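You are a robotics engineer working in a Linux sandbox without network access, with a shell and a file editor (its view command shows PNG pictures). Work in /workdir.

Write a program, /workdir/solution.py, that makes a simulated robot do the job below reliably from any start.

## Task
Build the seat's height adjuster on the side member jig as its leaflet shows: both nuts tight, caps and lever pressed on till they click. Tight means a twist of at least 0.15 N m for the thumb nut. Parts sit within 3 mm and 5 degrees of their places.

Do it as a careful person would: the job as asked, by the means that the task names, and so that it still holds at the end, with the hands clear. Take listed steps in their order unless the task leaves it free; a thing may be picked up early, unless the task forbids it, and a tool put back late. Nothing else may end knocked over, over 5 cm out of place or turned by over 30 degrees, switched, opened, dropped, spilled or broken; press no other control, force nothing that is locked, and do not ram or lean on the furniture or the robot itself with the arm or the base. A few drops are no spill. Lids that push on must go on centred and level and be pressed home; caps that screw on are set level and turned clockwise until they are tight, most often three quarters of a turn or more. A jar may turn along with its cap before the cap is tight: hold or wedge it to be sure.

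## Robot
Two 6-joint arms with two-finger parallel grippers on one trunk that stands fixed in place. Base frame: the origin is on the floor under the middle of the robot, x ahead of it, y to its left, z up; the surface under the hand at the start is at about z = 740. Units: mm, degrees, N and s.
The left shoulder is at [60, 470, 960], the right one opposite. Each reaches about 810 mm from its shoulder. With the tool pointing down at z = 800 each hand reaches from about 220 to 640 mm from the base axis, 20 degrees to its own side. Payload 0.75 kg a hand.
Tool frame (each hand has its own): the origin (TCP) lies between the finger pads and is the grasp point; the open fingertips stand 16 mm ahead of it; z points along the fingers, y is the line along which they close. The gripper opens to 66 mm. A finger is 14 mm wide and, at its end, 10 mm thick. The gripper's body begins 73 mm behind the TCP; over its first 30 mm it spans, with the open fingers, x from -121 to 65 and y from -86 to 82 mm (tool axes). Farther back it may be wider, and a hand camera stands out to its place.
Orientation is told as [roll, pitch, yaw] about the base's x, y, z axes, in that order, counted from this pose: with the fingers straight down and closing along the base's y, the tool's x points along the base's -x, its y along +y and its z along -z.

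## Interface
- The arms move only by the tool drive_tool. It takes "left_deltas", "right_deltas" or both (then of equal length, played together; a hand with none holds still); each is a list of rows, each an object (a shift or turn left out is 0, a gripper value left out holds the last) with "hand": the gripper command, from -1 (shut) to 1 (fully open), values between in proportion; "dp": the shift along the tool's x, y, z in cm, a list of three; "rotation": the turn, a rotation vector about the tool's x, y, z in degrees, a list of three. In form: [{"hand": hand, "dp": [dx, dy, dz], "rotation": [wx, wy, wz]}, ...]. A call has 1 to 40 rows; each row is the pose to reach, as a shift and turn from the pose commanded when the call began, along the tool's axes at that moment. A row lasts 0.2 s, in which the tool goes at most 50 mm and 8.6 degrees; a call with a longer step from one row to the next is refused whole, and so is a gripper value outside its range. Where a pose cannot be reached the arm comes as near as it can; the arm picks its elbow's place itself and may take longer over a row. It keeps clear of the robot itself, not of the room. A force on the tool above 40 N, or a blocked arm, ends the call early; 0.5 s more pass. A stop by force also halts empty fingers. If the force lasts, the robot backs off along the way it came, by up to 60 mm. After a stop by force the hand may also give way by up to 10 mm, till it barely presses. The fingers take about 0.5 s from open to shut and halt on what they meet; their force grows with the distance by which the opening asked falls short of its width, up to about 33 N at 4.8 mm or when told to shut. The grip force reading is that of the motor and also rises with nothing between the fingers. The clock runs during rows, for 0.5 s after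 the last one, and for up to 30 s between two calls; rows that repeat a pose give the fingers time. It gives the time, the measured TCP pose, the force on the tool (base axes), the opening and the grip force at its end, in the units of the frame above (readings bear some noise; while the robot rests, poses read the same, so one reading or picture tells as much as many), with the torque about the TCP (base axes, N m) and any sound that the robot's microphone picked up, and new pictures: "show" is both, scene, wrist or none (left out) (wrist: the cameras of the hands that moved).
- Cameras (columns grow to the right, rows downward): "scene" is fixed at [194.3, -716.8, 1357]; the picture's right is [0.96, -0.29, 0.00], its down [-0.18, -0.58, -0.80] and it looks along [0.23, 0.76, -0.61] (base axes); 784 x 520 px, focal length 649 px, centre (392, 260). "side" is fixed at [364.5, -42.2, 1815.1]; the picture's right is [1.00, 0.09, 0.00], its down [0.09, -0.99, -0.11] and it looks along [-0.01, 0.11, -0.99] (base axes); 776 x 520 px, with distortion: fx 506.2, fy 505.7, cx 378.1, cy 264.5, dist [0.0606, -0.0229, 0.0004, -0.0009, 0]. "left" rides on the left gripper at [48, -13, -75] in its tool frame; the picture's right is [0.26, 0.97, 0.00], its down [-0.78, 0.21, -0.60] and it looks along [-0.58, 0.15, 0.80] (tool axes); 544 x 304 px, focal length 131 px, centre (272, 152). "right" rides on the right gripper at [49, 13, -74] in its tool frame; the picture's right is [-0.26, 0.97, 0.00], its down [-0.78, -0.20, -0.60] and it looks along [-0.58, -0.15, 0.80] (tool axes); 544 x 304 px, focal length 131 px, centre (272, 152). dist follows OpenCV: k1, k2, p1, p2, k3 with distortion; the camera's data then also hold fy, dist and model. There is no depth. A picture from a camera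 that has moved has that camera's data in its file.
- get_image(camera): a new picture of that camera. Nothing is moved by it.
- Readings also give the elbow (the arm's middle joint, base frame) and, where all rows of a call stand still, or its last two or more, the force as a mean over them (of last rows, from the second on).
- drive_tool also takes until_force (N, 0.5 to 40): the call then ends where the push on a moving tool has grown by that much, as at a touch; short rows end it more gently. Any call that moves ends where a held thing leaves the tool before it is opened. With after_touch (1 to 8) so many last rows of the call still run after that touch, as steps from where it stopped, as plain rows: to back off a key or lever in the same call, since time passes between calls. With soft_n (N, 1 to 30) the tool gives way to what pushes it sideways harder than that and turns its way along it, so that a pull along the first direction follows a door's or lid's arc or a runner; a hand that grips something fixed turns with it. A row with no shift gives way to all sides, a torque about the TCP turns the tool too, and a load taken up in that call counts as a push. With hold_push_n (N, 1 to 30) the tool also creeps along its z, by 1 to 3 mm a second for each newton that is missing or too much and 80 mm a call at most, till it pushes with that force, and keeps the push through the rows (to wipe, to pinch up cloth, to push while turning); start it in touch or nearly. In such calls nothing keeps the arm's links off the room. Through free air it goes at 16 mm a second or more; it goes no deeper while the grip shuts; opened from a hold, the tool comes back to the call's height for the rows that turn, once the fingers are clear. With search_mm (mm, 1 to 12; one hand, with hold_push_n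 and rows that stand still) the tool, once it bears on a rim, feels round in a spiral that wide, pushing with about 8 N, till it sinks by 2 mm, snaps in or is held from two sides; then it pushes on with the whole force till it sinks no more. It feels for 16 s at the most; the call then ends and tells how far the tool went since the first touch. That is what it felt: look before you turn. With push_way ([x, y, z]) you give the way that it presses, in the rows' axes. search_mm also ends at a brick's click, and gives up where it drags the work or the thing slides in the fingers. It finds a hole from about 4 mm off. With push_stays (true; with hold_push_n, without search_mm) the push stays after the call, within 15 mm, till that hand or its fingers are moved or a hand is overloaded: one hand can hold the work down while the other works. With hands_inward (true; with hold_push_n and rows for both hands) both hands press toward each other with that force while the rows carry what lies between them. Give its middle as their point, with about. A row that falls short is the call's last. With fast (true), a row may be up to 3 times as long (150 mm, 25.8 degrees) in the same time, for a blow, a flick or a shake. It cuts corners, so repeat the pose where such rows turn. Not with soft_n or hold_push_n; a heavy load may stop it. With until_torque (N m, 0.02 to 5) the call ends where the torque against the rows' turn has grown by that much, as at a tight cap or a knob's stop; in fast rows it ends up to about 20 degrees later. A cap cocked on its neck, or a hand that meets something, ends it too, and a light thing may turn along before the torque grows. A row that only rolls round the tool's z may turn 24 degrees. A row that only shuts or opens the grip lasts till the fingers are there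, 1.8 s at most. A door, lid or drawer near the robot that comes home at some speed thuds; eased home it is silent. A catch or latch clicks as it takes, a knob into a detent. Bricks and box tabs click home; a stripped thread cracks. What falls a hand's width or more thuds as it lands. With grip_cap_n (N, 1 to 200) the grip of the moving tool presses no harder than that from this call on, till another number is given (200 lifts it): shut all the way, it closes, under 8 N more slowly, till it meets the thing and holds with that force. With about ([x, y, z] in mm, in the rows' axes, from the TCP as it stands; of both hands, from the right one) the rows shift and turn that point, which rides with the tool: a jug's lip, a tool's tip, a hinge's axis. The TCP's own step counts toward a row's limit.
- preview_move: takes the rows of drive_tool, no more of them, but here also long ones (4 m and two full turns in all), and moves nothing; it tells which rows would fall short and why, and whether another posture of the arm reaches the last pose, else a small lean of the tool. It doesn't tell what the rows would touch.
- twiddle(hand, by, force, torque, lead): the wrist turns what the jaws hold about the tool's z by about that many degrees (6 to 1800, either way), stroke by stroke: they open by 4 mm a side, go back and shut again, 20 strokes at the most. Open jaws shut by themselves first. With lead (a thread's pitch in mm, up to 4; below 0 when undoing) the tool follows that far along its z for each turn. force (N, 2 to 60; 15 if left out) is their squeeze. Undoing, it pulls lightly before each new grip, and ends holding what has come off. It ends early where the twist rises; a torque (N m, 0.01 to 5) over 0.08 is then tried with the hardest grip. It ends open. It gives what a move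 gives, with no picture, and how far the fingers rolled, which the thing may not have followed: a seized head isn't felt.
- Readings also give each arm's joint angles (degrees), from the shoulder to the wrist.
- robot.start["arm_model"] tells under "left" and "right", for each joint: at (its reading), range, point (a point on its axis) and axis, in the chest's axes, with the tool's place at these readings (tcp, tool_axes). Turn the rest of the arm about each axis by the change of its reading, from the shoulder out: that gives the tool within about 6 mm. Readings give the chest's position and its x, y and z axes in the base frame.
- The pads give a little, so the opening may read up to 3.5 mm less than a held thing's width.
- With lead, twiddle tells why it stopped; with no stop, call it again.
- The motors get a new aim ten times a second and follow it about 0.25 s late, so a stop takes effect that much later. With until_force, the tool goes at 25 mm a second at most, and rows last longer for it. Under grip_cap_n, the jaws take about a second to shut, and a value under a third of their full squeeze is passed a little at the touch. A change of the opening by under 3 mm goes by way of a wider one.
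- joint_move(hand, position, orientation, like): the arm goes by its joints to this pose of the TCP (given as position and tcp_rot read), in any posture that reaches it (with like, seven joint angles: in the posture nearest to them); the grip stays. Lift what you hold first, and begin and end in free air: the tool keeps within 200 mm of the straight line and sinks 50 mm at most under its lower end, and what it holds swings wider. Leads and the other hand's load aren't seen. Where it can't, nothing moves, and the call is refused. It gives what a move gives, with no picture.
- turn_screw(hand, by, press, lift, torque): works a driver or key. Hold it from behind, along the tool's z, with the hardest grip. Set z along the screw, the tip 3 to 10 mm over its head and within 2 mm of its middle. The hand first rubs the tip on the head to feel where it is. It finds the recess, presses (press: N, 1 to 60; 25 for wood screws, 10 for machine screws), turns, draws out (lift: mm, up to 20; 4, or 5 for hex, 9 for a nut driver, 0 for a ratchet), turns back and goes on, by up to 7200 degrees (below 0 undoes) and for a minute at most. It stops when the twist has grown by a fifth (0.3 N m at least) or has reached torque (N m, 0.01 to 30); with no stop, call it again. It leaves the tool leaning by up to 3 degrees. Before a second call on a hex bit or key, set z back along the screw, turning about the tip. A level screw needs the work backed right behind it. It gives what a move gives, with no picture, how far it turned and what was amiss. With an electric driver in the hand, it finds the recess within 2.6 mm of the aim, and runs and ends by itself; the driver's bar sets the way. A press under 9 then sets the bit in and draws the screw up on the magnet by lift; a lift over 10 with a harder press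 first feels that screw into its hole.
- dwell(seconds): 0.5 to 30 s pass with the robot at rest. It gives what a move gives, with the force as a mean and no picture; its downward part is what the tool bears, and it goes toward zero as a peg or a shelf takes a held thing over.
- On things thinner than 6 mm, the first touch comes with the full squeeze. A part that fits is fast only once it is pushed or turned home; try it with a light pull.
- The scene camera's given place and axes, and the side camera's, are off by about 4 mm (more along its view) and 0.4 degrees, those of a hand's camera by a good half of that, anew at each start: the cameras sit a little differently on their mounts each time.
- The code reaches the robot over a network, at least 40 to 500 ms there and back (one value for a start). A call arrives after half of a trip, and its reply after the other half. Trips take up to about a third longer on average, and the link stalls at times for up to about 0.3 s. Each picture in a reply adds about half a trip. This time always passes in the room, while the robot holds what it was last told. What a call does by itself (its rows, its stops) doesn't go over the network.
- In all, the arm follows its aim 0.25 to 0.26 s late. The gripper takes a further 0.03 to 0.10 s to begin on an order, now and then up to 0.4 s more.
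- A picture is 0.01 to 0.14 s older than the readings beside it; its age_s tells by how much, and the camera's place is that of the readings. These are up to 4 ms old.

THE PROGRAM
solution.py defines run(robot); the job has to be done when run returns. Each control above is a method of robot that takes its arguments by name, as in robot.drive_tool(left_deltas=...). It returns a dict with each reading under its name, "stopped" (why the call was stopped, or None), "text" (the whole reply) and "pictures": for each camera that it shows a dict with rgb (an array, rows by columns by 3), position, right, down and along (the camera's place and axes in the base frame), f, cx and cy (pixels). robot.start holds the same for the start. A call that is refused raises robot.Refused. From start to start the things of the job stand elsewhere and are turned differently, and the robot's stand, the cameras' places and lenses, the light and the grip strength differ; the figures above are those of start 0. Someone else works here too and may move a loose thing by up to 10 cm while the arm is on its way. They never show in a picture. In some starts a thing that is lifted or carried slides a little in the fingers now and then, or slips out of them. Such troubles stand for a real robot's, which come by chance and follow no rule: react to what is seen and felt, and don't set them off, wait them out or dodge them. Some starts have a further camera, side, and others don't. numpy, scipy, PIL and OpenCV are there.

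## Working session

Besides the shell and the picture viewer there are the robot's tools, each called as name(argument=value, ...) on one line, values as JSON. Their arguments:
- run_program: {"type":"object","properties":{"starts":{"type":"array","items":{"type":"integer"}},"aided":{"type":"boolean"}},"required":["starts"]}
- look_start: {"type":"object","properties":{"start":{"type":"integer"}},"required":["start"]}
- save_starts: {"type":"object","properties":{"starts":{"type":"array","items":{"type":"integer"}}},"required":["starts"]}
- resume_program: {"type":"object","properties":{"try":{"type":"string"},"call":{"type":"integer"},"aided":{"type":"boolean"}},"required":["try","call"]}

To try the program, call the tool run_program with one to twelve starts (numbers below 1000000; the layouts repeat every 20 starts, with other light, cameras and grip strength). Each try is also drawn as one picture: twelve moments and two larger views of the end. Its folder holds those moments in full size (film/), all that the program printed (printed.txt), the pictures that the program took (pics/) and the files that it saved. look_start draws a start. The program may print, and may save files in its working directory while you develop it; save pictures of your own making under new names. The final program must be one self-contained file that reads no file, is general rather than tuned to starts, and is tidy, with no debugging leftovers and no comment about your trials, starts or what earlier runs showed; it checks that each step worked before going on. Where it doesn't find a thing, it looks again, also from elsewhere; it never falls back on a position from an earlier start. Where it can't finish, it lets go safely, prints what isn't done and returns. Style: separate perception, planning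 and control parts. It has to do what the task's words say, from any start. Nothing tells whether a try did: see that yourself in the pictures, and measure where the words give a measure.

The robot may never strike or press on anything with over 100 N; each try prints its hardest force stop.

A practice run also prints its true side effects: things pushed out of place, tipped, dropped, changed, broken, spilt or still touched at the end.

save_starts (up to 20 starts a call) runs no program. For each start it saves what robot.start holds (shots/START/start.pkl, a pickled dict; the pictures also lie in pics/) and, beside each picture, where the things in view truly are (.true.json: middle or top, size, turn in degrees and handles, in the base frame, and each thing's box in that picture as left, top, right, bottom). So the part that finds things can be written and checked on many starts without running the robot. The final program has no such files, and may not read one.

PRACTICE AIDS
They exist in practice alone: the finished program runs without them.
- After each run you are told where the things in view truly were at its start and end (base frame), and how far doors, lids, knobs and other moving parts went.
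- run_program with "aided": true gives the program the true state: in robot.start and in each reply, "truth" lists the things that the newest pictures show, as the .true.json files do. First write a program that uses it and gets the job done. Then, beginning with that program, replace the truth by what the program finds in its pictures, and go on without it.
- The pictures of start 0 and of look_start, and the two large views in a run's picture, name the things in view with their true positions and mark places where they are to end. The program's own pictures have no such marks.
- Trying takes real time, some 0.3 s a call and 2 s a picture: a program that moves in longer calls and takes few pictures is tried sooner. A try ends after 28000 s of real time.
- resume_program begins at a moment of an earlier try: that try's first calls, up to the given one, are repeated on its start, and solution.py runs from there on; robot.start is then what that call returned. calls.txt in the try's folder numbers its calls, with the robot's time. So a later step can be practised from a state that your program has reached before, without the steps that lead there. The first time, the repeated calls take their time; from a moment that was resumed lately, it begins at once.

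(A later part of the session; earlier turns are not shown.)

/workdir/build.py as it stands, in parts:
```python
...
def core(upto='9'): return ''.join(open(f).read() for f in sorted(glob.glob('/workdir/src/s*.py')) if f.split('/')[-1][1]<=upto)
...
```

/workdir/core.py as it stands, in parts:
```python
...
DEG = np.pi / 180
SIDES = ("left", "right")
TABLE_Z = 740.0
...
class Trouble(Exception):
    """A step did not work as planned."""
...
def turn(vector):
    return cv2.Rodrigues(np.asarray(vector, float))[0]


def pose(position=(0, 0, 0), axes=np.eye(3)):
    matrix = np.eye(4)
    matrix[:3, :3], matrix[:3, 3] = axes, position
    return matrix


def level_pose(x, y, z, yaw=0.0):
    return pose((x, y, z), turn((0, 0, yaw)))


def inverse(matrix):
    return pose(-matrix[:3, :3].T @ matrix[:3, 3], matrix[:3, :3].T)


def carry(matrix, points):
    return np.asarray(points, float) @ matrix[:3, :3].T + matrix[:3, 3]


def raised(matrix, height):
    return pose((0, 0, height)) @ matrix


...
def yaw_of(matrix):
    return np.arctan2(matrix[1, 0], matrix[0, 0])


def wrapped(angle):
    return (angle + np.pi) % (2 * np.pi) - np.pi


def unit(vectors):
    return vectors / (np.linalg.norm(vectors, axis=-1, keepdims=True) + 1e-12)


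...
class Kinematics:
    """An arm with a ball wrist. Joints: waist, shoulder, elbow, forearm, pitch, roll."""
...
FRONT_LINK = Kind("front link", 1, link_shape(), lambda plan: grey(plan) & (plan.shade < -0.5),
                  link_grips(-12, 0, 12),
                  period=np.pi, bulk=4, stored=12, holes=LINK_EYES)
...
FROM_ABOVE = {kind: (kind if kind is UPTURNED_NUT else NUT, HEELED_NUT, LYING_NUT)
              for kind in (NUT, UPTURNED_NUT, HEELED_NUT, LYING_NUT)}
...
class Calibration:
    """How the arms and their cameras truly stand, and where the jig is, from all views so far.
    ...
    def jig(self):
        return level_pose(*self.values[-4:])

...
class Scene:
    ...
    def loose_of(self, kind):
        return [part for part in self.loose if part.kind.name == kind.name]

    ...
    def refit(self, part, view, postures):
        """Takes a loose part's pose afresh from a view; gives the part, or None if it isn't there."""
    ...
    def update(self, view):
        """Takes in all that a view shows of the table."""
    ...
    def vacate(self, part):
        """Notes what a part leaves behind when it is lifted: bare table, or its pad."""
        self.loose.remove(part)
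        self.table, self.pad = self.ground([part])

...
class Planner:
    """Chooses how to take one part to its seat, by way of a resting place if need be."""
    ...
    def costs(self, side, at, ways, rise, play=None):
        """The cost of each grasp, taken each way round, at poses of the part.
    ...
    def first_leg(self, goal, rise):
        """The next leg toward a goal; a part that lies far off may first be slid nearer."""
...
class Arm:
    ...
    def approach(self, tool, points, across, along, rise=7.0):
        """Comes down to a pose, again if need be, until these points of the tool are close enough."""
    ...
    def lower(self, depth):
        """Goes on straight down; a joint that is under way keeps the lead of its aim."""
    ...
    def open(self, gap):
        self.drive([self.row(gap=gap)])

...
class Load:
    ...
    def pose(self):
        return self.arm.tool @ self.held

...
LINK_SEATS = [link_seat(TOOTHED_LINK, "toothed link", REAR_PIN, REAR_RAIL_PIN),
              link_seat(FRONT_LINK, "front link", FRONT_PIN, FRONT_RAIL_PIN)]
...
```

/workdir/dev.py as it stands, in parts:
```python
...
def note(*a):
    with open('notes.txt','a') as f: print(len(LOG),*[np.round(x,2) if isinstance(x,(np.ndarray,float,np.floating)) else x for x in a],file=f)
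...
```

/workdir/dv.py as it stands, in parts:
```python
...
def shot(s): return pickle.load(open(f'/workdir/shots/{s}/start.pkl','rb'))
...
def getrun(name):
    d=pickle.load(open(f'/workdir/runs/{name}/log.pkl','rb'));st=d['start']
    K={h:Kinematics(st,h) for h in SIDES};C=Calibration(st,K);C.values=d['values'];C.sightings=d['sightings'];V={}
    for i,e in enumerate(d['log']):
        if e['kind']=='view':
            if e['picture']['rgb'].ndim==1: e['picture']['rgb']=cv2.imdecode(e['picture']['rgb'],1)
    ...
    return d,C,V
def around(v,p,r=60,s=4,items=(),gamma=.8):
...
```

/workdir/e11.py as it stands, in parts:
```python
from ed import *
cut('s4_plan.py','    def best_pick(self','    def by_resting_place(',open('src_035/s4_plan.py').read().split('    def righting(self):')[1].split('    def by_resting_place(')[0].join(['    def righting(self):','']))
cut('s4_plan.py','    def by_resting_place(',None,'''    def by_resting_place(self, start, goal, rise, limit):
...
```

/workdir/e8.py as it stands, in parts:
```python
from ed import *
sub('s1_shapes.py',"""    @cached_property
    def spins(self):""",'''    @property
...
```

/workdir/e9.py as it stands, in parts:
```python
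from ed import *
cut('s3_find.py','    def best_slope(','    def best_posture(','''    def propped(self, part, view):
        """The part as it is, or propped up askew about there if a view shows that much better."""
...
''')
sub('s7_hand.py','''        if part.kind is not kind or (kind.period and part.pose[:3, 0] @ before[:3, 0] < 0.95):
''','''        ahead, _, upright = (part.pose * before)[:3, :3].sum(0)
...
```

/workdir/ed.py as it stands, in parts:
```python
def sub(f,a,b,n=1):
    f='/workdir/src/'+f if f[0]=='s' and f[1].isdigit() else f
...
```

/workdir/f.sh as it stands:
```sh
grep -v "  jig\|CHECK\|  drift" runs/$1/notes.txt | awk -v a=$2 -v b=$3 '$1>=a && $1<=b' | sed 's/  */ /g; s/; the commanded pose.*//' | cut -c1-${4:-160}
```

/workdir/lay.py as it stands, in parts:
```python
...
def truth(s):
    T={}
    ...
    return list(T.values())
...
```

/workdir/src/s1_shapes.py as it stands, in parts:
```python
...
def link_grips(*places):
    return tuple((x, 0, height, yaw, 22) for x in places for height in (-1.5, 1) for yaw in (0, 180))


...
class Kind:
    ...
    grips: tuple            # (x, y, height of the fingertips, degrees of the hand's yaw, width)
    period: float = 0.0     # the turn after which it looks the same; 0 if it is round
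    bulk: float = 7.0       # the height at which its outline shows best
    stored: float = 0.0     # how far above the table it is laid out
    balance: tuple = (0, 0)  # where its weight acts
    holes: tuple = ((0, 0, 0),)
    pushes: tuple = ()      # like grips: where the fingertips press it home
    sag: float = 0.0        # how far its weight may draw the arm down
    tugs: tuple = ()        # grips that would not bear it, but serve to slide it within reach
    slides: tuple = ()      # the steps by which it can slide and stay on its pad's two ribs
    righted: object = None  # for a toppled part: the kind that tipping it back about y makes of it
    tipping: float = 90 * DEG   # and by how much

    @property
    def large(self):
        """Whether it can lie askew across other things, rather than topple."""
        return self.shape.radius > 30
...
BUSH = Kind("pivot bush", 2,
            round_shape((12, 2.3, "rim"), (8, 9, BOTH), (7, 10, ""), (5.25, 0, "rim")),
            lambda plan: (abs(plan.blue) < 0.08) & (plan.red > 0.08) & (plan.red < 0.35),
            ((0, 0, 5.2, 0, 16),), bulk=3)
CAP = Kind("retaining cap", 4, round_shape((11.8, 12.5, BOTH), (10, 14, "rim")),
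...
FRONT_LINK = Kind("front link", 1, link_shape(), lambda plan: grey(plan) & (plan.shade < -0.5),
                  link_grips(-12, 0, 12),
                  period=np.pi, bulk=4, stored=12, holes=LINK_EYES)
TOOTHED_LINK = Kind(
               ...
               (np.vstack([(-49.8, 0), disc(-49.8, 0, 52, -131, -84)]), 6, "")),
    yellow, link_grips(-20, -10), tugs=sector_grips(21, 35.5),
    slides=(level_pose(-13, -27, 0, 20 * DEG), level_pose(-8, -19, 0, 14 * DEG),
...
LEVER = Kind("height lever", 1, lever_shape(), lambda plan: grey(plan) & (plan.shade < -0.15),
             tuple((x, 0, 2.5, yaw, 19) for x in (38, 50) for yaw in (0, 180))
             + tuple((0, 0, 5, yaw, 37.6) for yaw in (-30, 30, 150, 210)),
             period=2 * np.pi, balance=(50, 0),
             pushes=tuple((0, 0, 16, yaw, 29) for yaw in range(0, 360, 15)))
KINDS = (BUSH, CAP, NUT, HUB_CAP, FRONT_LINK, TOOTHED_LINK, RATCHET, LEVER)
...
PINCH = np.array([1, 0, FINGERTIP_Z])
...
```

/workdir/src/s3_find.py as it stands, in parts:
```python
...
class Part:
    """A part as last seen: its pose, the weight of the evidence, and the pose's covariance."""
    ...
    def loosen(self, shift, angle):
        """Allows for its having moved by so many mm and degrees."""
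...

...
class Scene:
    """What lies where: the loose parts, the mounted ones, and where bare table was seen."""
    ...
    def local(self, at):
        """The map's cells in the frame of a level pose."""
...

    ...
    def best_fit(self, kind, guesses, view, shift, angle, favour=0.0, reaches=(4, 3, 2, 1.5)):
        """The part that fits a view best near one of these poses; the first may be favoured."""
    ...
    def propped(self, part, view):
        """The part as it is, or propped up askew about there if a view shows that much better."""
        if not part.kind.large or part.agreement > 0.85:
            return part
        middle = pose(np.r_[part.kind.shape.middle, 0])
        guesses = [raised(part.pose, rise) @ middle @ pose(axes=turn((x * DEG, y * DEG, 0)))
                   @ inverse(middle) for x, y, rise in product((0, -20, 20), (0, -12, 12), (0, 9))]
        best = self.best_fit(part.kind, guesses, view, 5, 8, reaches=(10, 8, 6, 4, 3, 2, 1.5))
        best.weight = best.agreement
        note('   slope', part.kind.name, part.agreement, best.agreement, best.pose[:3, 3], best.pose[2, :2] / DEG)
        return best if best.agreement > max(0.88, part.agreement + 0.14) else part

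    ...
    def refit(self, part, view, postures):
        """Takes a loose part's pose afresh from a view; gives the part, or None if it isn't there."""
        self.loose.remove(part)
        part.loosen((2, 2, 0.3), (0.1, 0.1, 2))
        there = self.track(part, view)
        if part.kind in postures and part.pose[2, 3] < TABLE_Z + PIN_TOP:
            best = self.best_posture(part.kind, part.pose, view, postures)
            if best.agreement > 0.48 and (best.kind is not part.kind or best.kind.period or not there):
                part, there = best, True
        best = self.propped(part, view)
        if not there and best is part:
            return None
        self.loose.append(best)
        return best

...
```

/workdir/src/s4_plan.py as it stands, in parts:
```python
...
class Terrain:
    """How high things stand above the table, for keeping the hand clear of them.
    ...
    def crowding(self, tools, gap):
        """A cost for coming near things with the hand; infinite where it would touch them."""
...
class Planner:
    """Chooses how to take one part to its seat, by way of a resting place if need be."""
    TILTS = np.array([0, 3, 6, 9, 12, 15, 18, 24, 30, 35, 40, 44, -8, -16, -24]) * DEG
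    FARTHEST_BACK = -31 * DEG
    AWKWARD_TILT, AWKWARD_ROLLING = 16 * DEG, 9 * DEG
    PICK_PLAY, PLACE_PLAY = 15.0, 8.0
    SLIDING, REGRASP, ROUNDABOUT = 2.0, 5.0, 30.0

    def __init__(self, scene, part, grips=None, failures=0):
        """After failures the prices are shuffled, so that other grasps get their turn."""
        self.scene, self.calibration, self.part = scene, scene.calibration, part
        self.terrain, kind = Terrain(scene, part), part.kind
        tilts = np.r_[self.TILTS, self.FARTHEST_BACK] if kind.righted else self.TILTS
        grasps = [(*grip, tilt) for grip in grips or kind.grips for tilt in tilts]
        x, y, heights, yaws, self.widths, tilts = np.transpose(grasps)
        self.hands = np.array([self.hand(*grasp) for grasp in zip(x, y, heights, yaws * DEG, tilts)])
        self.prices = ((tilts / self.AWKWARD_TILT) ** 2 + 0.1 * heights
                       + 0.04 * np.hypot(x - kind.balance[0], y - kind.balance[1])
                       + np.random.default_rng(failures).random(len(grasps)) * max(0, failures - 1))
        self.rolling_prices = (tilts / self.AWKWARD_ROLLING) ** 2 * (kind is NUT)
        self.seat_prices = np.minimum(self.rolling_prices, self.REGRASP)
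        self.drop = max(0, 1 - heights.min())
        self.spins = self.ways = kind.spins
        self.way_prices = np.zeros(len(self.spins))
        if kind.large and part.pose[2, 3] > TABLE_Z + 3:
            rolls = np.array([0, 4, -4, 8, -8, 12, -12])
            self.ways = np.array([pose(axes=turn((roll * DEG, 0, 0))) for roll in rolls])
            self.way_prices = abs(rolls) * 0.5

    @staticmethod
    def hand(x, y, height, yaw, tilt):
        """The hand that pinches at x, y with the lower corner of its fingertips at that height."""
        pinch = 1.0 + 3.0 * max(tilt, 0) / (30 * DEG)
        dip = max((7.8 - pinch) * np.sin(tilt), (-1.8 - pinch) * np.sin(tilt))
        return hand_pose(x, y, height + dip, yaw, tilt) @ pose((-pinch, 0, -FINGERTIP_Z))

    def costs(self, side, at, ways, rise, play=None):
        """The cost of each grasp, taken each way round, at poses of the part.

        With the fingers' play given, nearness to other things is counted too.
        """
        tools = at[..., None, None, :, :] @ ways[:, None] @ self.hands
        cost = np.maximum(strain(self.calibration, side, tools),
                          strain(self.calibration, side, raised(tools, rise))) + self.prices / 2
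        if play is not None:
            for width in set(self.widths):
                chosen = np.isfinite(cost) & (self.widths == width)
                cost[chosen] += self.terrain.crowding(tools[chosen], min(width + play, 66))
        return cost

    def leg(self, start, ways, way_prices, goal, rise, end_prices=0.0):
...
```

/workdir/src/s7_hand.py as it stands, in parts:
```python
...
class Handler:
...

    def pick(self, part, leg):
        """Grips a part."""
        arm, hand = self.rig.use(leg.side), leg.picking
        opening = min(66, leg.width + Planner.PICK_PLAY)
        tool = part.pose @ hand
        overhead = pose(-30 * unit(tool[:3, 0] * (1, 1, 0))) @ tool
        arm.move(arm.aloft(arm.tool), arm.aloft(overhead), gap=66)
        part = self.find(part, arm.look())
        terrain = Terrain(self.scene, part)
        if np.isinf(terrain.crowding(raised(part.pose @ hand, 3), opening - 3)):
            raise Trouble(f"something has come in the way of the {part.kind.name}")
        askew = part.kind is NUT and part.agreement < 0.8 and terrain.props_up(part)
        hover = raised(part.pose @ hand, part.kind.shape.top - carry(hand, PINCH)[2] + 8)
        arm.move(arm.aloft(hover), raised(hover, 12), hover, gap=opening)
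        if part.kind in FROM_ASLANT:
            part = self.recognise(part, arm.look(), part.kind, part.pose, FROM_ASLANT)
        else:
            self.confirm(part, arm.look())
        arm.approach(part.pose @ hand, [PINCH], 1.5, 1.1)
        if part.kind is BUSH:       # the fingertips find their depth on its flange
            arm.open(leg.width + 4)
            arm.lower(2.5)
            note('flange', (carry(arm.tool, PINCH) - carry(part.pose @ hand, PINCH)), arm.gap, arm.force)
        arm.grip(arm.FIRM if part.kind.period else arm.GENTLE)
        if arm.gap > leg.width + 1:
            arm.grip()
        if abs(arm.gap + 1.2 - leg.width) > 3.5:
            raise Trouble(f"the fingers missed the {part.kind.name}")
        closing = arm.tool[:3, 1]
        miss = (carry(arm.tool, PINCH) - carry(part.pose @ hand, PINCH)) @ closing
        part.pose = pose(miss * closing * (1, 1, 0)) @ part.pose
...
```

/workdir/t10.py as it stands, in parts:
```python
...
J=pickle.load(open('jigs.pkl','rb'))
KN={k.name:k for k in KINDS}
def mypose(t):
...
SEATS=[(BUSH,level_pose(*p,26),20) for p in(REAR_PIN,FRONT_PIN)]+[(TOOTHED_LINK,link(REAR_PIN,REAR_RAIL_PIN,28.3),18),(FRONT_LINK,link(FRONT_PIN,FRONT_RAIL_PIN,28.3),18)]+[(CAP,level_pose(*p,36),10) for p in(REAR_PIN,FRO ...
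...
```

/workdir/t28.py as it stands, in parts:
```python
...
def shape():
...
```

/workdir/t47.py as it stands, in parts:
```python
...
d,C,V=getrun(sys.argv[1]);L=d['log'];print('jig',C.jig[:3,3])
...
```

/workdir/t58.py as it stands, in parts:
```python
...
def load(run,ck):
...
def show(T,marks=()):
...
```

View /workdir/v/a.png

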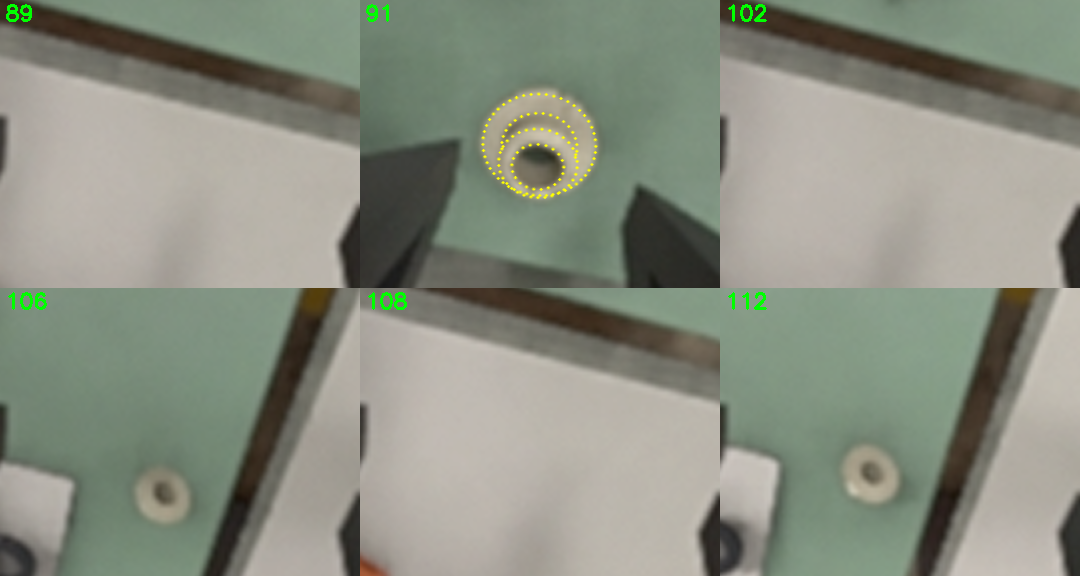

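```bash
cd /workdir && cat > t65.py <<'EOF'
from t58 import *
import core,time
core.note=lambda *a:print(*a)
run='037_start416';d,C0,V=getrun(run);S,C=load(run,3);C.values=C0.values
S.vacate(S.loose_of(FRONT_LINK)[0]);v=V[217];S.update(v);p=S.loose_of(FRONT_LINK)[0];print(p.pose,p.weight,p.agreement)
q=S.refit(p,v,FROM_ABOVE);print(q.pose,q.agreement)
P=Planner(S,p);print([(P.costs(s,p.pose,P.ways,15).min().round(1),P.costs(s,p.pose,P.ways,15,15).min().round(1)) for s in SIDES])
a=around(v,p.middle,110,3,[(p.kind.shape,inverse(v.camera)@p.pose)]);b=show(P.terrain,carry(p.pose,p.kind.shape.points));h=b.shape[0];b=b[h-int((330+720)*1.5):h-int((60+720)*1.5),int((400-180)*1.5):int((700-180)*1.5)]
cv2.imwrite('v/a.png',np.hstack([a,cv2.resize(b,None,fx=a.shape[0]/b.shape[0],fy=a.shape[0]/b.shape[0])[:a.shape[0]]]))
EOF
python3 t65.py; python3 t47.py 037_start416 203 213
```

```text
[[ -0.61  -0.8   -0.   519.59]
 [  0.8   -0.61   0.   221.48]
 [ -0.     0.     1.   740.35]
 [  0.     0.     0.     1.  ]] 0.3502875057035959 0.0
   slope front link 0.704119850187266 0.8246268656716418 [520.28 223.26 738.11] [ -4.6  -17.38]
[[ -0.6   -0.8   -0.   519.26]
 [  0.8   -0.6    0.   221.4 ]
 [ -0.     0.     1.   740.81]
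 [  0.     0.     0.     1.  ]] 0.704119850187266
[(np.float64(-0.1), np.float64(1.8)), (np.float64(inf), np.float64(inf))]
jig [415.09  10.8  740.13]
204 joint_move left 0 pinch [569. 268. 757.] z [ 0.   -0.05 -1.  ] x [-0.12  0.99 -0.05] q [-20.  63.  52.  -5.  63.  64.] F [2.7, -1.7, 3.1] [0.17, 0.23, -0.04] gap 37.3 None None
205 joint_move left 0 pinch [569. 268. 750.] z [ 0.   -0.05 -1.  ] x [-0.12  0.99 -0.05] q [-20.  64.  52.  -5.  62.  64.] F [2.9, -1.9, 3.4] [0.12, 0.22, -0.02] gap 37.3 None None
206 drive_tool left 1 pinch [569. 269. 750.] z [ 0.   -0.05 -1.  ] x [-0.12  0.99 -0.05] q [-20.  64.  52.  -5.  62.  64.] F [4.7, -1.9, 9.0] [0.16, 0.41, -0.01] gap 21.1 None None
208 drive_tool left 34 pinch [482. 189. 783.] z [ 0.05 -0.01 -1.  ] x [-0.86  0.51 -0.04] q [-33.  52.  68.  -1.  57.  -5.] F [-6.7, 4.7, 0.2] [0.05, 0.04, 0.01] gap 0.0 stopped in row 18 (left hand): the held thing left the tool; None
209 drive_tool left 1 pinch [483. 189. 784.] z [ 0.04 -0.01 -1.  ] x [-0.86  0.51 -0.04] q [-33.  52.  68.  -1.  57.  -4.] F [-6.9, 3.7, -0.4] [0.02, -0.04, 0.01] gap 8.2 None None
210 drive_tool left 7 pinch [485. 188. 828.] z [ 0.04 -0.01 -1.  ] x [-0.86  0.51 -0.04] q [-33.  48.  65.  -1.  64.  -4.] F [1.4, -0.9, -4.9] [-0.06, -0.24, 0.01] gap 8.2 None None
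211 joint_move left 0 pinch [486. 188. 836.] z [ 0.06 -0.02 -1.  ] x [-0.86  0.51 -0.06] q [-33.  47.  66.  -1.  63.  -4.] F [12.5, -7.1, -1.8] [0.19, 0.18, 0.0] gap 8.2 None None
212 drive_tool left 7 pinch [382. 127. 832.] z [-0. -0. -1.] x [-0.68  0.73 -0.  ] q [-46.  43.  75.  -2.  62.  -0.] F [9.9, -9.4, -2.6] [0.16, 0.19, 0.02] gap 66.2 None None
```

View /workdir/v/a.png

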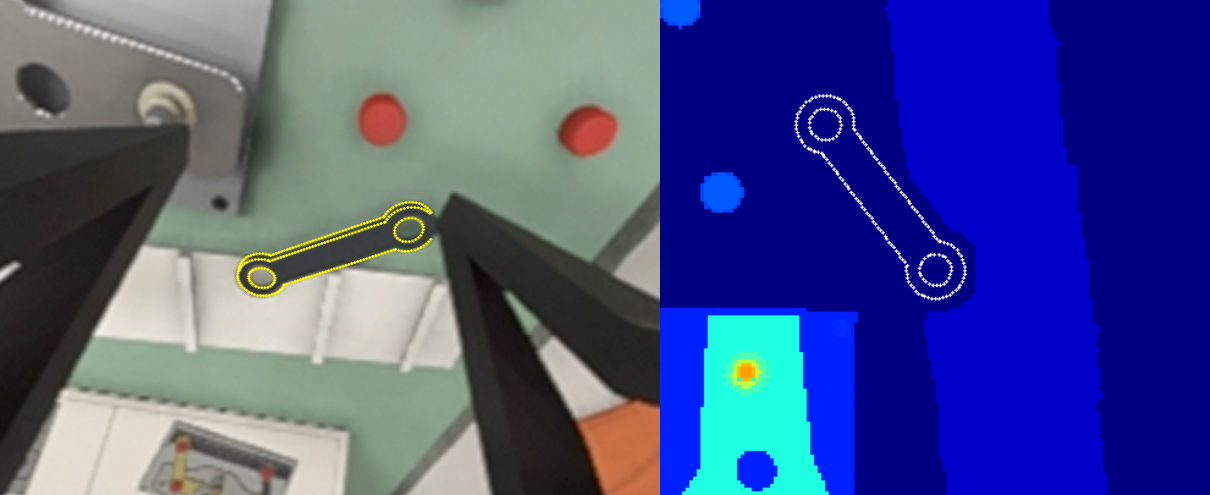

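```bash
cd /workdir && cat > t66.py <<'EOF'
from t58 import *
import core,time
core.note=lambda *a:print(*a)
run='037_start416';d,C0,V=getrun(run);S,C=load(run,3);C.values=C0.values
p=S.loose_of(FRONT_LINK)[0];S.vacate(p);v=V[217];S.update(v);p=S.loose_of(FRONT_LINK)[0];print([(q.kind.name,q.pose[:3,3].round()) for q in S.loose])
goal=C.jig@LINK_SEATS[1].pose;P=Planner(S,p)
print(P.first_leg(goal,22.7).cost)
pk=P.costs('left',p.pose,P.ways,15,15).min(0);pl=P.costs('left',goal,P.spins,22,8).min(0)
print(pk.reshape(-1,15));print(pl.reshape(-1,15))
print([ (i,e['kind'],e.get('control')) for i,e in enumerate(d['log']) if 212<i<224])
EOF
python3 t66.py; sh f.sh 037_start416 199 224
```

```text
[('thumb nut', array([288., -53., 740.])), ('hub cap', array([ 336., -332.,  740.])), ('thumb nut', array([ 302., -216.,  740.])), ('height lever', array([ 432., -383.,  740.])), ('ratchet unit', array([ 574., -199.,  740.])), ('retaining cap', array([361., 242., 740.])), ('retaining cap', array([433., 224., 740.])), ('retaining cap', array([323., 294., 740.])), ('retaining cap', array([410., 326., 740.])), ('front link', array([520., 221., 740.]))]
inf
[[inf inf inf inf inf inf inf inf inf inf inf inf inf inf inf]
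 [inf inf inf inf inf inf inf inf inf inf inf inf inf inf inf]
 [inf inf inf inf inf inf inf inf inf inf inf inf inf inf inf]
 [inf inf inf inf inf inf inf inf inf inf inf inf inf inf inf]
 [inf inf inf inf inf inf inf inf inf inf inf inf inf inf inf]
 [inf inf inf inf inf inf inf inf inf inf inf inf inf inf inf]
 [inf inf inf inf inf inf inf inf inf inf inf inf inf inf inf]
 [inf inf inf inf inf inf inf inf inf inf inf inf inf inf inf]
 [inf inf inf inf inf inf inf inf inf inf inf inf inf inf inf]
 [inf inf inf inf inf inf inf inf inf inf inf inf inf inf inf]
 [inf inf inf inf inf inf inf inf inf inf inf inf inf inf inf]
 [inf inf inf inf inf inf inf inf inf inf inf inf inf inf inf]]
[[0.27 0.3  0.37 0.49 0.65 0.86 1.11 1.77 2.61 3.45 4.39 6.71 0.4  0.81 1.49]
 [0.26 0.29 0.36 0.47 0.63 0.84 1.09 1.75 2.6  3.44 4.4  5.23 0.39 0.8  1.68]
 [0.4  0.42 0.5  0.61 0.77 0.98 1.24 1.89 2.73 3.57 4.51 6.83 0.53 0.94 1.61]
 [0.39 0.42 0.48 0.6  0.76 0.96 1.22 1.87 2.72 3.56 4.51 5.35 0.52 0.93 1.81]
 [0.03 0.05 0.12 0.24 0.4  0.61 0.86 1.52 2.37 3.21 4.15 4.98 0.16 0.57 1.28]
 [0.03 0.05 0.12 0.24 0.4  0.61 0.86 1.52 2.37 3.21 4.15 4.98 0.16 0.57 1.28]
 [0.15 0.18 0.25 0.36 0.52 0.73 0.99 1.64 2.49 3.32 4.27 5.1  0.28 0.69 1.41]
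 [0.15 0.18 0.25 0.36 0.52 0.73 0.99 1.64 2.49 3.32 4.27 5.1  0.28 0.69 1.41]
 [0.26 0.29 0.36 0.47 0.63 0.84 1.09 1.75 2.6  3.44 4.4  5.23 0.39 0.8  1.68]
 [0.27 0.3  0.37 0.49 0.65 0.86 1.11 1.77 2.61 3.45 4.39 6.71 0.4  0.81 1.49]
 [0.39 0.42 0.48 0.6  0.76 0.96 1.22 1.87 2.72 3.56 4.51 5.35 0.52 0.93 1.81]
 [0.4  0.42 0.5  0.61 0.77 0.98 1.24 1.89 2.73 3.57 4.51 6.83 0.53 0.94 1.61]]
[(213, 'view', None), (214, 'call', 'drive_tool'), (215, 'view', None), (216, 'call', 'drive_tool'), (217, 'view', None), (218, 'call', 'drive_tool'), (219, 'call', 'drive_tool'), (220, 'call', 'drive_tool'), (221, 'call', 'drive_tool'), (222, 'call', 'drive_tool'), (223, 'call', 'drive_tool')]
199 SEATED toothed link True 0.93 [-0.12 0.53 0.06] [-0.01 0.19 0.35] 0.69 324.9
199 front link left cost 0.2 tilt 3.0 False [568.58 268.35 751.54] w 22.0 False 
202 track 201 front link True 0.91 0.64 [-0.02 -0.01 -0.25] [-0.02 0.01 -0.01] z 11.5 gap 65.8
204 track 203 front link True 0.86 0.76 [ 0.01 0.26 -0.12] [ 0.02 0.02 -0.06] z 11.38 gap 37.3
206 approach 0 [ 0.73 -0.29 -0.07] 0.78
208 track 207 front link True 0.88 0.55 [-0.12 0.16 0.13] [ 0.57 -0.04 -0.02] z 11.51 gap 21.1
208 route [569. 269. 24.] [462. 168. 47.] [446. 154. 60.] [398. 111. 61.]
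209 TROUBLE the left arm was stopped: stopped in row 18 (left hand): the held thing left the tool
214 SEATED front link True 0.31 [ 0.53 -1.89 -1.48] [ 0.6 -2.12 -1.56] 1.98 354.6
216 SEATED front link True 0.24 [ 0.09 -0.2 -4.37] [ 0.24 -0.29 0.6 ] 2.9 357.4
218 TROUBLE no grasp takes the front link to its place 362.1
220 TROUBLE no grasp takes the front link to its place 368.0
222 TROUBLE no grasp takes the front link to its place 371.4
224 TROUBLE no grasp takes the front link to its place 374.7
```

```bash
cd /workdir && cp -r src src_037 && cat > e12.py <<'EOF'
from ed import *
# bush: half close above the flange, then go down on to it
sub('s7_hand.py','''        arm.approach(part.pose @ hand, [PINCH], 1.5, 1.1)
        if part.kind is BUSH:       # the fingertips find their depth on its flange
            arm.open(leg.width + 4)
            arm.lower(2.5)
            note(''','''        tool = part.pose @ hand
        arm.approach(raised(tool, 4.5 * (part.kind is BUSH)), [PINCH], 1.5, 1.1)
        if part.kind is BUSH:       # half shut, the fingertips find their depth on its flange
            note('bush at', (carry(arm.tool, PINCH) - carry(tool, PINCH)))
            arm.open(leg.width + 4.5)
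            note('half shut', (carry(arm.tool, PINCH) - carry(tool, PINCH)), arm.gap)
            arm.lower(max(0.5, (arm.tool - tool)[2, 3] + 1.2))
            note(''')
sub('s1_shapes.py','((0, 0, 5.2, 0, 16),), bulk=3','((0, 0, 3.7, 0, 16),), bulk=3')
# a narrower opening where there is little room
sub('s4_plan.py','''    PICK_PLAY, PLACE_PLAY = 15.0, 8.0
    SLIDING, REGRASP, ROUNDABOUT = 2.0, 5.0, 30.0''','''    PICK_PLAY, PLACE_PLAY = 15.0, 8.0       # a cramped pick makes do with the smaller
    SLIDING, REGRASP, CRAMPED, ROUNDABOUT = 2.0, 5.0, 12.0, 30.0''')
sub('s4_plan.py','''        if play is not None:
            for width in set(self.widths):
                chosen = np.isfinite(cost) & (self.widths == width)
                cost[chosen] += self.terrain.crowding(tools[chosen], min(width + play, 66))
        return cost
''','''        for width in set(self.widths) if play else ():
            chosen = np.isfinite(cost) & (self.widths == width)
            cost[chosen] += np.min([self.terrain.crowding(tools[chosen], min(width + each, 66))
                                    + self.CRAMPED * (each < play)
                                    for each in {play, self.PLACE_PLAY}], axis=0)
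        return cost
''')
sub('s7_hand.py','''        opening = min(66, leg.width + Planner.PICK_PLAY)
        tool = part.pose @ hand
''','''        tool = part.pose @ hand
''')
sub('s7_hand.py','''        terrain = Terrain(self.scene, part)
        if np.isinf(terrain.crowding(raised(part.pose @ hand, 3), opening - 3)):
            raise Trouble(f"something has come in the way of the {part.kind.name}")
''','''        terrain = Terrain(self.scene, part)
        opening = self.opening_for(part, leg, terrain)
''')
sub('s7_hand.py','''    def pick(self, part, leg):
''','''    @staticmethod
    def opening_for(part, leg, terrain):
        """The widest opening for which there is room round a part."""
        for play, rise in ((Planner.PICK_PLAY, 1.5), (Planner.PLACE_PLAY, 3)):
            opening = min(66, leg.width + play)
            if np.isfinite(terrain.crowding(raised(part.pose @ leg.picking, rise), opening - 2)):
                return opening
        raise Trouble(f"something has come in the way of the {part.kind.name}")

    def pick(self, part, leg):
''')
EOF
python3 e12.py; grep -n "by_resting_place\|REGRASP" src/s4_plan.py; cat t55.py; for s in 434 427 424 435; do echo == $s; sh nt.sh 037_start$s | grep -B3 -A8 TROUBLE | cut -c1-170; done
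```

```text
189:    SLIDING, REGRASP, CRAMPED, ROUNDABOUT = 2.0, 5.0, 12.0, 30.0
203:        self.seat_prices = np.minimum(self.rolling_prices, self.REGRASP)
257:        if best.cost > self.REGRASP + 1:
258:            best = cheapest(best, self.by_resting_place(start, goal, rise, best.cost))
325:    def by_resting_place(self, start, goal, rise, limit):
339:        detours = self.REGRASP + np.where(moves > 8, moves / 400, np.inf)
from dv import *
import glob
rows=[]
for f in sorted(sum([glob.glob(g) for g in sys.argv[1:]],[])):
    d=pickle.load(open(f+'/log.pkl','rb'));st=d['start'];K={h:Kinematics(st,h) for h in SIDES};L=[e for e in d['log'] if e['kind']=='call'];o=[]
    for a,b,c in zip(L,L[1:],L[2:]):
        if a['control']=='joint_move' and b['control']=='joint_move' and c['control']=='drive_tool' and 'grip_cap_n' in c['args']:
            h=b['args']['hand'];k=K[h]
            if b['reply'][h+'_finger_gap']<c['reply'][h+'_finger_gap']+5: continue
            q0,q1=[k.joints(read_pose(e['reply'],h)) for e in(b,c)]
            cmd=k.joints(pose(b['args']['position'],Rotation.from_euler('xyz',b['args']['orientation'],degrees=True).as_matrix()@TOOL_DOWN))
            load=k.leverage(q0)[0];droop=np.array([0,.2-1.65*load,-.35,0,0,0]);band=np.array([.16,.45+.75*load,.4,.12,.16,.19])
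            lean=((cmd-q0)/DEG-droop)/band;dz=(carry(k.tool(q1),PINCH)-carry(k.tool(q0),PINCH))
            rows.append(np.r_[dz,lean[1:3],(q1-q0)[1:3]/DEG,load,c['args']['grip_cap_n'],c['reply']['t']-b['reply']['t']]);o.append(dz[2])
    print(f[5:],np.round(o,1))
R=np.array(rows);print(len(R),R.mean(0),R.std(0))
for cap in(9,200):
  for lo,hi in((-9,.5),(.5,.8),(.8,1),(1,1.2),(1.2,1.5),(1.5,9)):
    m=(R[:,3]>lo)&(R[:,3]<=hi)&(R[:,8]==cap)
    if m.any():print(cap,lo,hi,m.sum(),'dz',R[m,2].mean().round(2),R[m,2].std().round(2),R[m,2].min().round(2),'dq',R[m,5:7].mean(0),'lean e',R[m,4].mean().round(2),'load',R[m,7].mean().round(2),'dt',R[m,9].mean().round(2))
np.save('creep.npy',R)
== 434
97 slid [-0.15 -0.64 0.57 0.04 -0.29 0.25] [ 13.5 -10.2 -6.4]
99 toothed link left cost 19.25 tilt 35.0 True [585.29 91.53 752.03] w 22.0 False 
117 route [598. 105. 28.] [551. 37. 48.] [524. -1. 80.] [484. -55. 80.]
118 TROUBLE the left arm was stopped: the held thing left the tool 242.3
123 toothed link left cost 18.93 tilt 35.0 True [558.45 52.7 752.23] w 22.0 False 
126 slope toothed link 0.81 0.99 [578.68 51.44 752.26] [6.72 5.19]
126 TROUBLE the toothed link does not lie as it seemed to 262.7
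128 toothed link left cost 19.81 tilt 35.0 True [559.05 55.64 749.55] w 22.0 False 
142 route [574. 69. 35.] [528. 5. 83.] [484. -55. 80.]
152 toothed link right cost 3.02 tilt 9.0 False [466.17 -62.21 766. ] w 22.0 False 
163 route [482. -51. 81.] [445. -67. 80.] [423. -82. 65.]
165 miss [ 0.48 -0.26 24.35 -0.55 -0.54 0.08] held [21.5 -0.14 16.2 ]
167 entry [-0.78 -0.15 18.95]
169 miss [ 1.92 0.21 17.07 0.42 0. -0.13] held [21.43 -0.24 16.36]
173 entry [ 0.24 0.03 11.58]
--
424 miss [ 0.28 0.42 43.11 0.62 0.24 -0.2 ] held [11.26 0.16 32.86]
436 entry [ 1.22 -0.96 42.53]
438 in [ 4.23 -3.8 40.7 ] [ 1.2 -2.6 9.9]
440 TROUBLE the ratchet unit would not go on 696.1
440 route [456. -9. 106.] [469. 40. 106.]
446 ratchet unit left cost 3.93 tilt 18.0 False [463.89 42.88 766. ] w 53.0 False 
448 slope ratchet unit 0.63 0.89 [464.85 42.11 765.02] [0.11 0.16]
454 route [466. 41. 106.] [452. -6. 106.]
456 miss [-4.11 2.79 40.59 1.28 0.72 -0.08] held [ 7.07 -0.27 34.12]
462 entry [-0.24 -0.14 44.24]
463 in [-0.02 0.15 34.44] [ 2.7 -3.8 1.3]
464 down [ 0.84 -0.15 0.14] [ 4.4 -6.2 8.6] False
--
508 SEATED nut on the far stud False 0.46 [-0.68 -0.15 -1.62] 2.11 787.9
508 nut on the far stud left cost 8.33 tilt 18.0 False [486.28 5.58 793.96] w 21.5 False 
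521 span 565.78 level -1.41 slant 18.16 left 2004.8
522 TROUBLE the left arm was stopped: the held thing left the tool 814.3
527 SEATED nut on the far stud True 0.95 [ 0.57 -0.4 6.7 ] 0.71 824.8
529 SEATED nut on the far stud True 0.94 [ 0.65 -0.49 6.65] 1.1 826.6
529 nut on the far stud left cost 9.54 tilt 18.0 False [487.27 5.21 802.59] w 21.5 False 
541 span 569.1 level 0.01 slant 17.11 left 2004.8
545 return 90.0 [-1.05 -2.08 9.46] [-2.8 1.9 -3.8]
547 twists [0.1] [ 1. 0. -3.4]
550 return 90.0 [ 0.17 -1.83 9.1 ] [ 9.1 -10.3 -1. ]
552 twists [0.03] [ 7.8 -7.3 -0.2]
== 427
101 toothed link left cost 7.18 tilt 6.0 False [571.34 164.28 751.97] w 22.0 False 
103 slope toothed link 0.84 0.9 [593.1 164.78 752.37] [-0.73 10.64]
115 route [585. 181. 25.] [523. 117. 71.] [515. 109. 79.] [434. 32. 79.] [419. 18. 64.]
116 TROUBLE the left arm was stopped: the held thing left the tool 256.2
121 SEATED toothed link True 0.43 [-0.77 0.75 -2.79] [ 0.4 -2.75 -2.3 ] 3.07 266.7
123 SEATED toothed link True 0.29 [-0.31 2.74 -2.27] [ 0.8 -0.59 -1.61] 2.09 270.3
133 slope toothed link 0.0 0.93 [421.06 48.1 764.86] [-1.1 1.48]
133 slope toothed link 0.0 0.91 [420.01 47.98 766.67] [-0.35 -0.39]
133 slope toothed link 0.0 0.9 [419.71 47.94 767.15] [-0.16 -0.84]
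133 slope toothed link 0.0 0.64 [399.58 38.46 790.72] [ -1.63 -14.39]
133 slope toothed link 0.0 0.94 [420.17 48.73 766.53] [0.57 1.16]
133 slope toothed link 0.0 0.93 [419.73 49.05 767.41] [0.63 0.83]
--
271 SEATED cap on the front rail pin False 0.74 [0.4 0.27 0.87] 1.45 549.1
271 ratchet unit left cost 16.99 tilt 44.0 False [610.14 11.96 739.94] w 12.0 False 
291 route [614. 10. 68.] [548. 44. 91.] [510. 64. 121.] [452. 94. 122.]
292 TROUBLE the left arm was stopped: the force on the tool passed its limit at 40 N (the readings are from after the stop) 586.0
292 route [604. 18. 69.] [548. 75. 120.] [482. 142. 122.]
293 TROUBLE the left arm was stopped: the force on the tool passed its limit at 40 N (the readings are from after the stop) 588.8
298 SEATED ratchet unit True 0.24 [-0.51 -1.04 0.5 ] [-0.54 1.23 -0.12] 1.95 598.4
300 SEATED ratchet unit True 0.24 [-0.38 -0.5 0.32] [-0.4 0.76 -0.58] 1.29 601.5
302 ratchet unit left cost 10.46 tilt 30.0 False [593.72 30.7 740.03] w 53.0 False 
315 route [596. 30. 52.] [519. 63. 107.] [451. 94. 107.]
317 miss [-3.09 2.92 41.45 0.56 0.53 0.31] held [12.89 -0.03 32.51]
323 entry [-0.43 -0.49 43.04]
325 in [ 2.76 -3.62 40.27] [-1. -0.6 12.6]
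329 miss [ 1.96 -2.27 42.63 -0.42 0.09 0.1 ] held [13.02 -0.14 32.55]
--
559 route [587. -97. 33.] [537. 21. 36.] [473. 55. 93.] [367. 51. 93.] [352. 45. 80.]
570 lever left cost 1.1 tilt 8.0 False [352.16 96.28 766. ] w 19.0 False 
573 slope height lever 0.61 0.89 [355.4 39.49 767.48] [-0.07 -1.54]
573 TROUBLE something has come in the way of the height lever 1070.1
575 lever left cost 1.86 tilt 0.0 False [355.62 94.09 767.41] w 19.0 False 
583 route [355. 89. 67.] [377. 103. 86.] [449. 145. 86.]
585 miss [-0.11 -0.01 19.25 -0.2 -0.44 0.28] held [-50.64 -0.17 19.46]
587 entry [ 0.03 0.36 12.84]
588 in [ 0.7 -0.92 7.49] [ 2.1 -4.6 3.7]
589 down [ 0.61 -1.52 0.37] [ 2.5 -1.7 9.1] False
590 push 10 [ 1.09 50.15 0.69] [-0.3 -0.2 11.4] False
591 push 15 [ 1.44 49.99 0.39] [ 1.6 -2. 19.5] False
== 424
707 SEATED nut on the near stud False 0.82 [ 0.13 -0.33 0.11] 1.73 1219.4
707 lever right cost 0.66 tilt 0.0 False [ 468.87 -500.27 739.62] w 19.0 False 
715 route [ 474. -498. 26.] [ 463. -371. 41.] [ 461. -337. 65.] [ 457. -279. 86.] [ 449. -161. 86.]
716 TROUBLE the right arm was stopped: the held thing left the tool 1237.0
721 SEATED lever True 0.2 [ 0.2 0.27 -0.56] 3.05 1245.1
723 SEATED lever True 0.16 [-0.48 -1.82 3.3 ] 1.79 1247.5
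725 lever right cost 0.65 tilt 0.0 False [ 464.74 -419.21 739.77] w 19.0 False 
733 route [ 469. -419. 28.] [ 463. -344. 50.] [ 462. -324. 64.] [ 458. -279. 86.] [ 449. -159. 86.]
735 miss [-0.34 1.09 17.75 0.31 0.77 0.31] held [-50.72 -0.56 19.8 ]
741 entry [-0.01 -0.38 13.76]
742 in [ 0.27 -0.48 7.27] [2.7 2.9 8.9]
744 down [-0.28 -1.3 0.29] [-1.6 -0.8 11.5] False
== 435
384 return 150.0 [ 2.68 2.04 13.15] [-12.7 -15.1 0.2]
386 twists [-0.03] [-2.4 -3.8 3.4]
389 return 47.8 [ 3.12 2.91 15.16] [-1.5 -1. 1.3]
391 TROUBLE the right arm was stopped: the force on the tool passed its limit at 47 N (the readings are from after the stop) 635.6
396 SEATED nut on the far stud True 0.99 [ 0.26 -0.3 0.27] 0.67 643.9
398 SEATED nut on the far stud True 0.99 [ 0.14 -0.46 0.24] 0.3 645.6
398 nut on the far stud left cost 9.23 tilt 18.0 False [486.82 2.88 796.11] w 21.5 False 
413 span 569.13 level -5.01 slant 17.56 left 0.0
416 return 30.0 [ 0.51 -0.52 4.46] [ 11.7 -13.5 -2.6]
421 twists [0. 0.15 0.22 0.33] [ 12.8 -13.7 0.4]
424 return 30.0 [ 1.37 -0.66 8. ] [ 3.9 -4.1 -2.1]
429 twists [-0.05 0.1 0.23 0.28] [-0.6 0.7 0.2]
```

```bash
cd /workdir && cat > e13.py <<'EOF'
from ed import *
sub('s3_find.py','''        part.loosen((2, 2, 0.3), (0.1, 0.1, 2))
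        there = self.track''','''        part.loosen((2, 2, 0.3), (0.1, 0.1, 2))
        if part.kind.large:     # its size tells its height
            part.loosen((0, 0, 1.2), (0.6, 0.6, 0))
        there = self.track''')
sub('s3_find.py','''        best = self.best_fit(part.kind, guesses, view, 5, 8, reaches=(10, 8, 6, 4, 3, 2, 1.5))
        best.weight = best.agreement
''','''        best = self.best_fit(part.kind, guesses, view, 5, 8, 0.08, (10, 8, 6, 4, 3, 2, 1.5))
        best.weight, steep = best.agreement, best.pose[2, 2] < np.cos(6 * DEG)
''')
sub('s3_find.py','''max(0.88, part.agreement + 0.14) else part''','''max(0.72, part.agreement) + (0.15 if steep else 0.08) else part''')
sub('s1_shapes.py','''                  link_grips(-12, 0, 12),
''','''                  link_grips(-24, -12, 0, 12, 24),
''')
sub('s1_shapes.py','''    return tuple((x, 0, height, yaw, 22) for x in places for height in (-1.5, 1) for yaw in (0, 180))
''','''    return tuple((x, 0, height, yaw, 22) for x in places for height in (-1.5, 1) for yaw in (0, 180))
''')
EOF
python3 e13.py; cat > t67.py <<'EOF'
# planner feasibility for parts dropped level along their way
from t10 import *
rng=np.random.default_rng(int(sys.argv[1]));res={}
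for s in map(int,sys.argv[2:]):
    st=shot(s);K={h:Kinematics(st,h) for h in SIDES};C=Calibration(st,K);C.values[-4:-2]=J[s][:2];S=Scene(C)
    for t in truth(s):
        if t['name'] in KN: S.loose.append(Part(KN[t['name']],mypose(t)))
    x,y=np.moveaxis(S.places,2,0);S.table=(x>232)&(y<J[s][1]+450)&~((x>J[s][0]+285)&(abs(y-J[s][1]-60)<230))
    for p in S.loose:
        if p.kind.stored:S.table&=~(abs(S.local(p.pose)-(0,-8))<(90,45)).all(2)
    for k,seat,rise in SEATS:
        goal=C.jig@seat;p=min([p for p in S.loose if p.kind is k],key=lambda p:np.linalg.norm(p.middle-goal[:3,3]));a=p.pose.copy();S.vacate(p)
        for n in range(4*k.large):
            u=rng.uniform(.1,.95);T=Terrain(S)
            xy=(1-u)*a[:2,3]+u*goal[:2,3]+rng.normal(0,8,2);yaw=yaw_of(a)+u*wrapped(yaw_of(goal)-yaw_of(a))+rng.normal(0,.2)
            at=level_pose(*xy,0,yaw);P=carry(at,k.shape.points);h=T.at(T.heights,P);h=np.where(h>30,26,h)
            # rests on the lowest plane above the terrain
            from scipy.optimize import linprog
            c=carry(at,np.r_[k.balance,0.])[:2];A=np.c_[P[:,:2]-c,np.ones(len(P))];r=linprog([0,0,1],-A,-h,bounds=[(-.5,.5)]*2+[(0,60)]).x
            nrm=unit(np.r_[-r[:2],1]);R=turn(unit(np.cross((0,0,1),nrm)+1e-12)*np.arccos(nrm[2]));p.pose=pose(np.r_[c,TABLE_Z+r[2]],R)@pose(np.r_[-c,0])@at
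            S.loose.append(p);t0=time.time();leg=Planner(S,p).first_leg(goal,rise+5);S.loose.remove(p)
            res.setdefault(k.name,[]).append(leg.cost)
            if leg.cost>25: print(s,k.name,'u %.2f'%u,(inverse(C.jig)@p.pose)[:3,3].round(),'yaw %d'%(yaw/DEG),'tilt',(p.pose[2,:2]/DEG).round(),'cost %.0f'%leg.cost,'%.0fs'%(time.time()-t0),flush=True)
        p.pose=goal;S.mounted.append(p)
for k,v in res.items(): v=np.array(v);print(k,len(v),'inf',np.isinf(v).sum(),'>25',(v>25).sum())
EOF
(python3 t67.py 0 0 1 2 3 4 5 6 7 8 9 > v/ta.txt & python3 t67.py 1 10 11 12 13 14 15 16 17 18 19 > v/tb.txt; wait); cat v/ta.txt v/tb.txt
```

```text
1 toothed link u 0.41 [101. -41.  17.] yaw -111 tilt [ 10. -23.] cost inf 1s
1 toothed link u 0.91 [ 12. -90.  28.] yaw -132 tilt [-0.  2.] cost inf 1s
1 height lever u 0.92 [ 37. -41.  26.] yaw 79 tilt [-0.  0.] cost inf 4s
2 height lever u 0.87 [ 37. -44.  26.] yaw 85 tilt [-0.  0.] cost 38 3s
3 height lever u 0.81 [ 51. -74.  26.] yaw 103 tilt [0. 0.] cost inf 3s
6 toothed link u 0.37 [106. -20.  15.] yaw -108 tilt [  8. -24.] cost 28 2s
6 height lever u 0.93 [ 28. -40.  26.] yaw 100 tilt [-0. -0.] cost inf 3s
7 toothed link u 0.28 [118.  -9.   7.] yaw -95 tilt [ -0. -23.] cost 26 3s
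toothed link 40 inf 2 >25 4
front link 40 inf 0 >25 0
ratchet unit 40 inf 0 >25 0
height lever 40 inf 3 >25 4
10 height lever u 0.83 [ 47. -69.  26.] yaw 59 tilt [-0.  1.] cost inf 2s
11 toothed link u 0.46 [101. -25.  17.] yaw -111 tilt [  9. -23.] cost inf 2s
11 height lever u 0.81 [ 48. -78.  26.] yaw 112 tilt [0. 0.] cost inf 4s
12 height lever u 0.82 [ 50. -60.  26.] yaw 102 tilt [0. 0.] cost inf 1s
13 toothed link u 0.58 [ 68. -32.  27.] yaw -146 tilt [ 2. -2.] cost inf 2s
14 toothed link u 0.49 [ 97. -15.  22.] yaw -127 tilt [18. -7.] cost inf 1s
14 toothed link u 0.39 [112.  -6.  15.] yaw -113 tilt [13. -6.] cost inf 1s
14 height lever u 0.94 [ 24. -48.  26.] yaw 101 tilt [0. 0.] cost inf 3s
15 height lever u 0.79 [ 65. -70.  26.] yaw 111 tilt [0. 0.] cost inf 2s
16 toothed link u 0.51 [ 85. -16.  25.] yaw -110 tilt [  9. -24.] cost inf 1s
16 toothed link u 0.45 [93.  1. 22.] yaw -109 tilt [ 14. -22.] cost inf 1s
17 toothed link u 0.92 [  1. -77.  28.] yaw -148 tilt [0. 2.] cost inf 1s
18 height lever u 0.84 [ 24. -49.  26.] yaw 70 tilt [0. 0.] cost inf 2s
19 height lever u 0.79 [ 48. -41.  26.] yaw -227 tilt [0. 0.] cost inf 2s
toothed link 40 inf 7 >25 7
front link 40 inf 0 >25 0
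ratchet unit 40 inf 0 >25 0
height lever 40 inf 7 >25 7
```

```bash
cd /workdir && cat > e14.py <<'EOF'
from ed import *
sub('s1_shapes.py','''    tugs: tuple = ()  ''','''    spares: tuple = ()      # grips off its balance, for when there is no room for the others
    tugs: tuple = ()  ''')
sub('s1_shapes.py','''                  link_grips(-24, -12, 0, 12, 24),
''','''                  link_grips(-12, 0, 12), spares=link_grips(-24, 24),
''')
sub('s1_shapes.py','''yellow, link_grips(-20, -10), tugs''','''yellow, link_grips(-20, -10), spares=link_grips(0, 12, 24), tugs''')
sub('s1_shapes.py','''             period=2 * np.pi, balance=(50, 0),
''','''             spares=tuple((92, 0, 2.5, yaw, 27.4) for yaw in (0, 180)),
             period=2 * np.pi, balance=(50, 0),
''')
sub('s4_plan.py','''        grasps = [(*grip, tilt) for grip in grips or kind.grips for tilt in tilts]
        x, y, heights, yaws, self.widths, tilts = np.transpose(grasps)
''','''        grasps = [(*grip, tilt, grip in kind.spares)
                  for grip in grips or kind.grips + kind.spares for tilt in tilts]
        x, y, heights, yaws, self.widths, tilts, spare = np.transpose(grasps)
''')
sub('s4_plan.py','''(tilts / self.AWKWARD_TILT) ** 2 + 0.1 * heights
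''','''(tilts / self.AWKWARD_TILT) ** 2 + 0.1 * heights + self.SPARE * spare
''')
sub('s4_plan.py','SLIDING, REGRASP, CRAMPED, ROUNDABOUT = 2.0, 5.0, 12.0, 30.0','SLIDING, REGRASP, CRAMPED, SPARE, ROUNDABOUT = 2.0, 5.0, 12.0, 25.0, 30.0')
sub('t67.py','h=np.where(h>30,26,h)','h=np.where((h>30)&(k is not LEVER),26,np.minimum(h,56))')
sub('t67.py','leg.cost>25:','leg.cost>45:')
EOF
python3 e14.py; (python3 t67.py 0 0 1 2 3 4 5 6 7 8 9 > v/ta.txt & python3 t67.py 1 10 11 12 13 14 15 16 17 18 19 > v/tb.txt; wait); cat v/ta.txt v/tb.txt
```

```text
1 toothed link u 0.41 [101. -41.  17.] yaw -111 tilt [ 10. -23.] cost inf 2s
toothed link 40 inf 1 >25 4
front link 40 inf 0 >25 0
ratchet unit 40 inf 0 >25 0
height lever 40 inf 0 >25 0
11 toothed link u 0.46 [101. -25.  17.] yaw -111 tilt [  9. -23.] cost inf 3s
14 toothed link u 0.49 [ 97. -15.  22.] yaw -127 tilt [18. -7.] cost 47 1s
14 toothed link u 0.39 [112.  -6.  15.] yaw -113 tilt [13. -6.] cost 47 1s
16 toothed link u 0.45 [93.  1. 22.] yaw -109 tilt [ 14. -22.] cost 59 4s
toothed link 40 inf 1 >25 7
front link 40 inf 0 >25 0
ratchet unit 40 inf 0 >25 0
height lever 40 inf 0 >25 0
```

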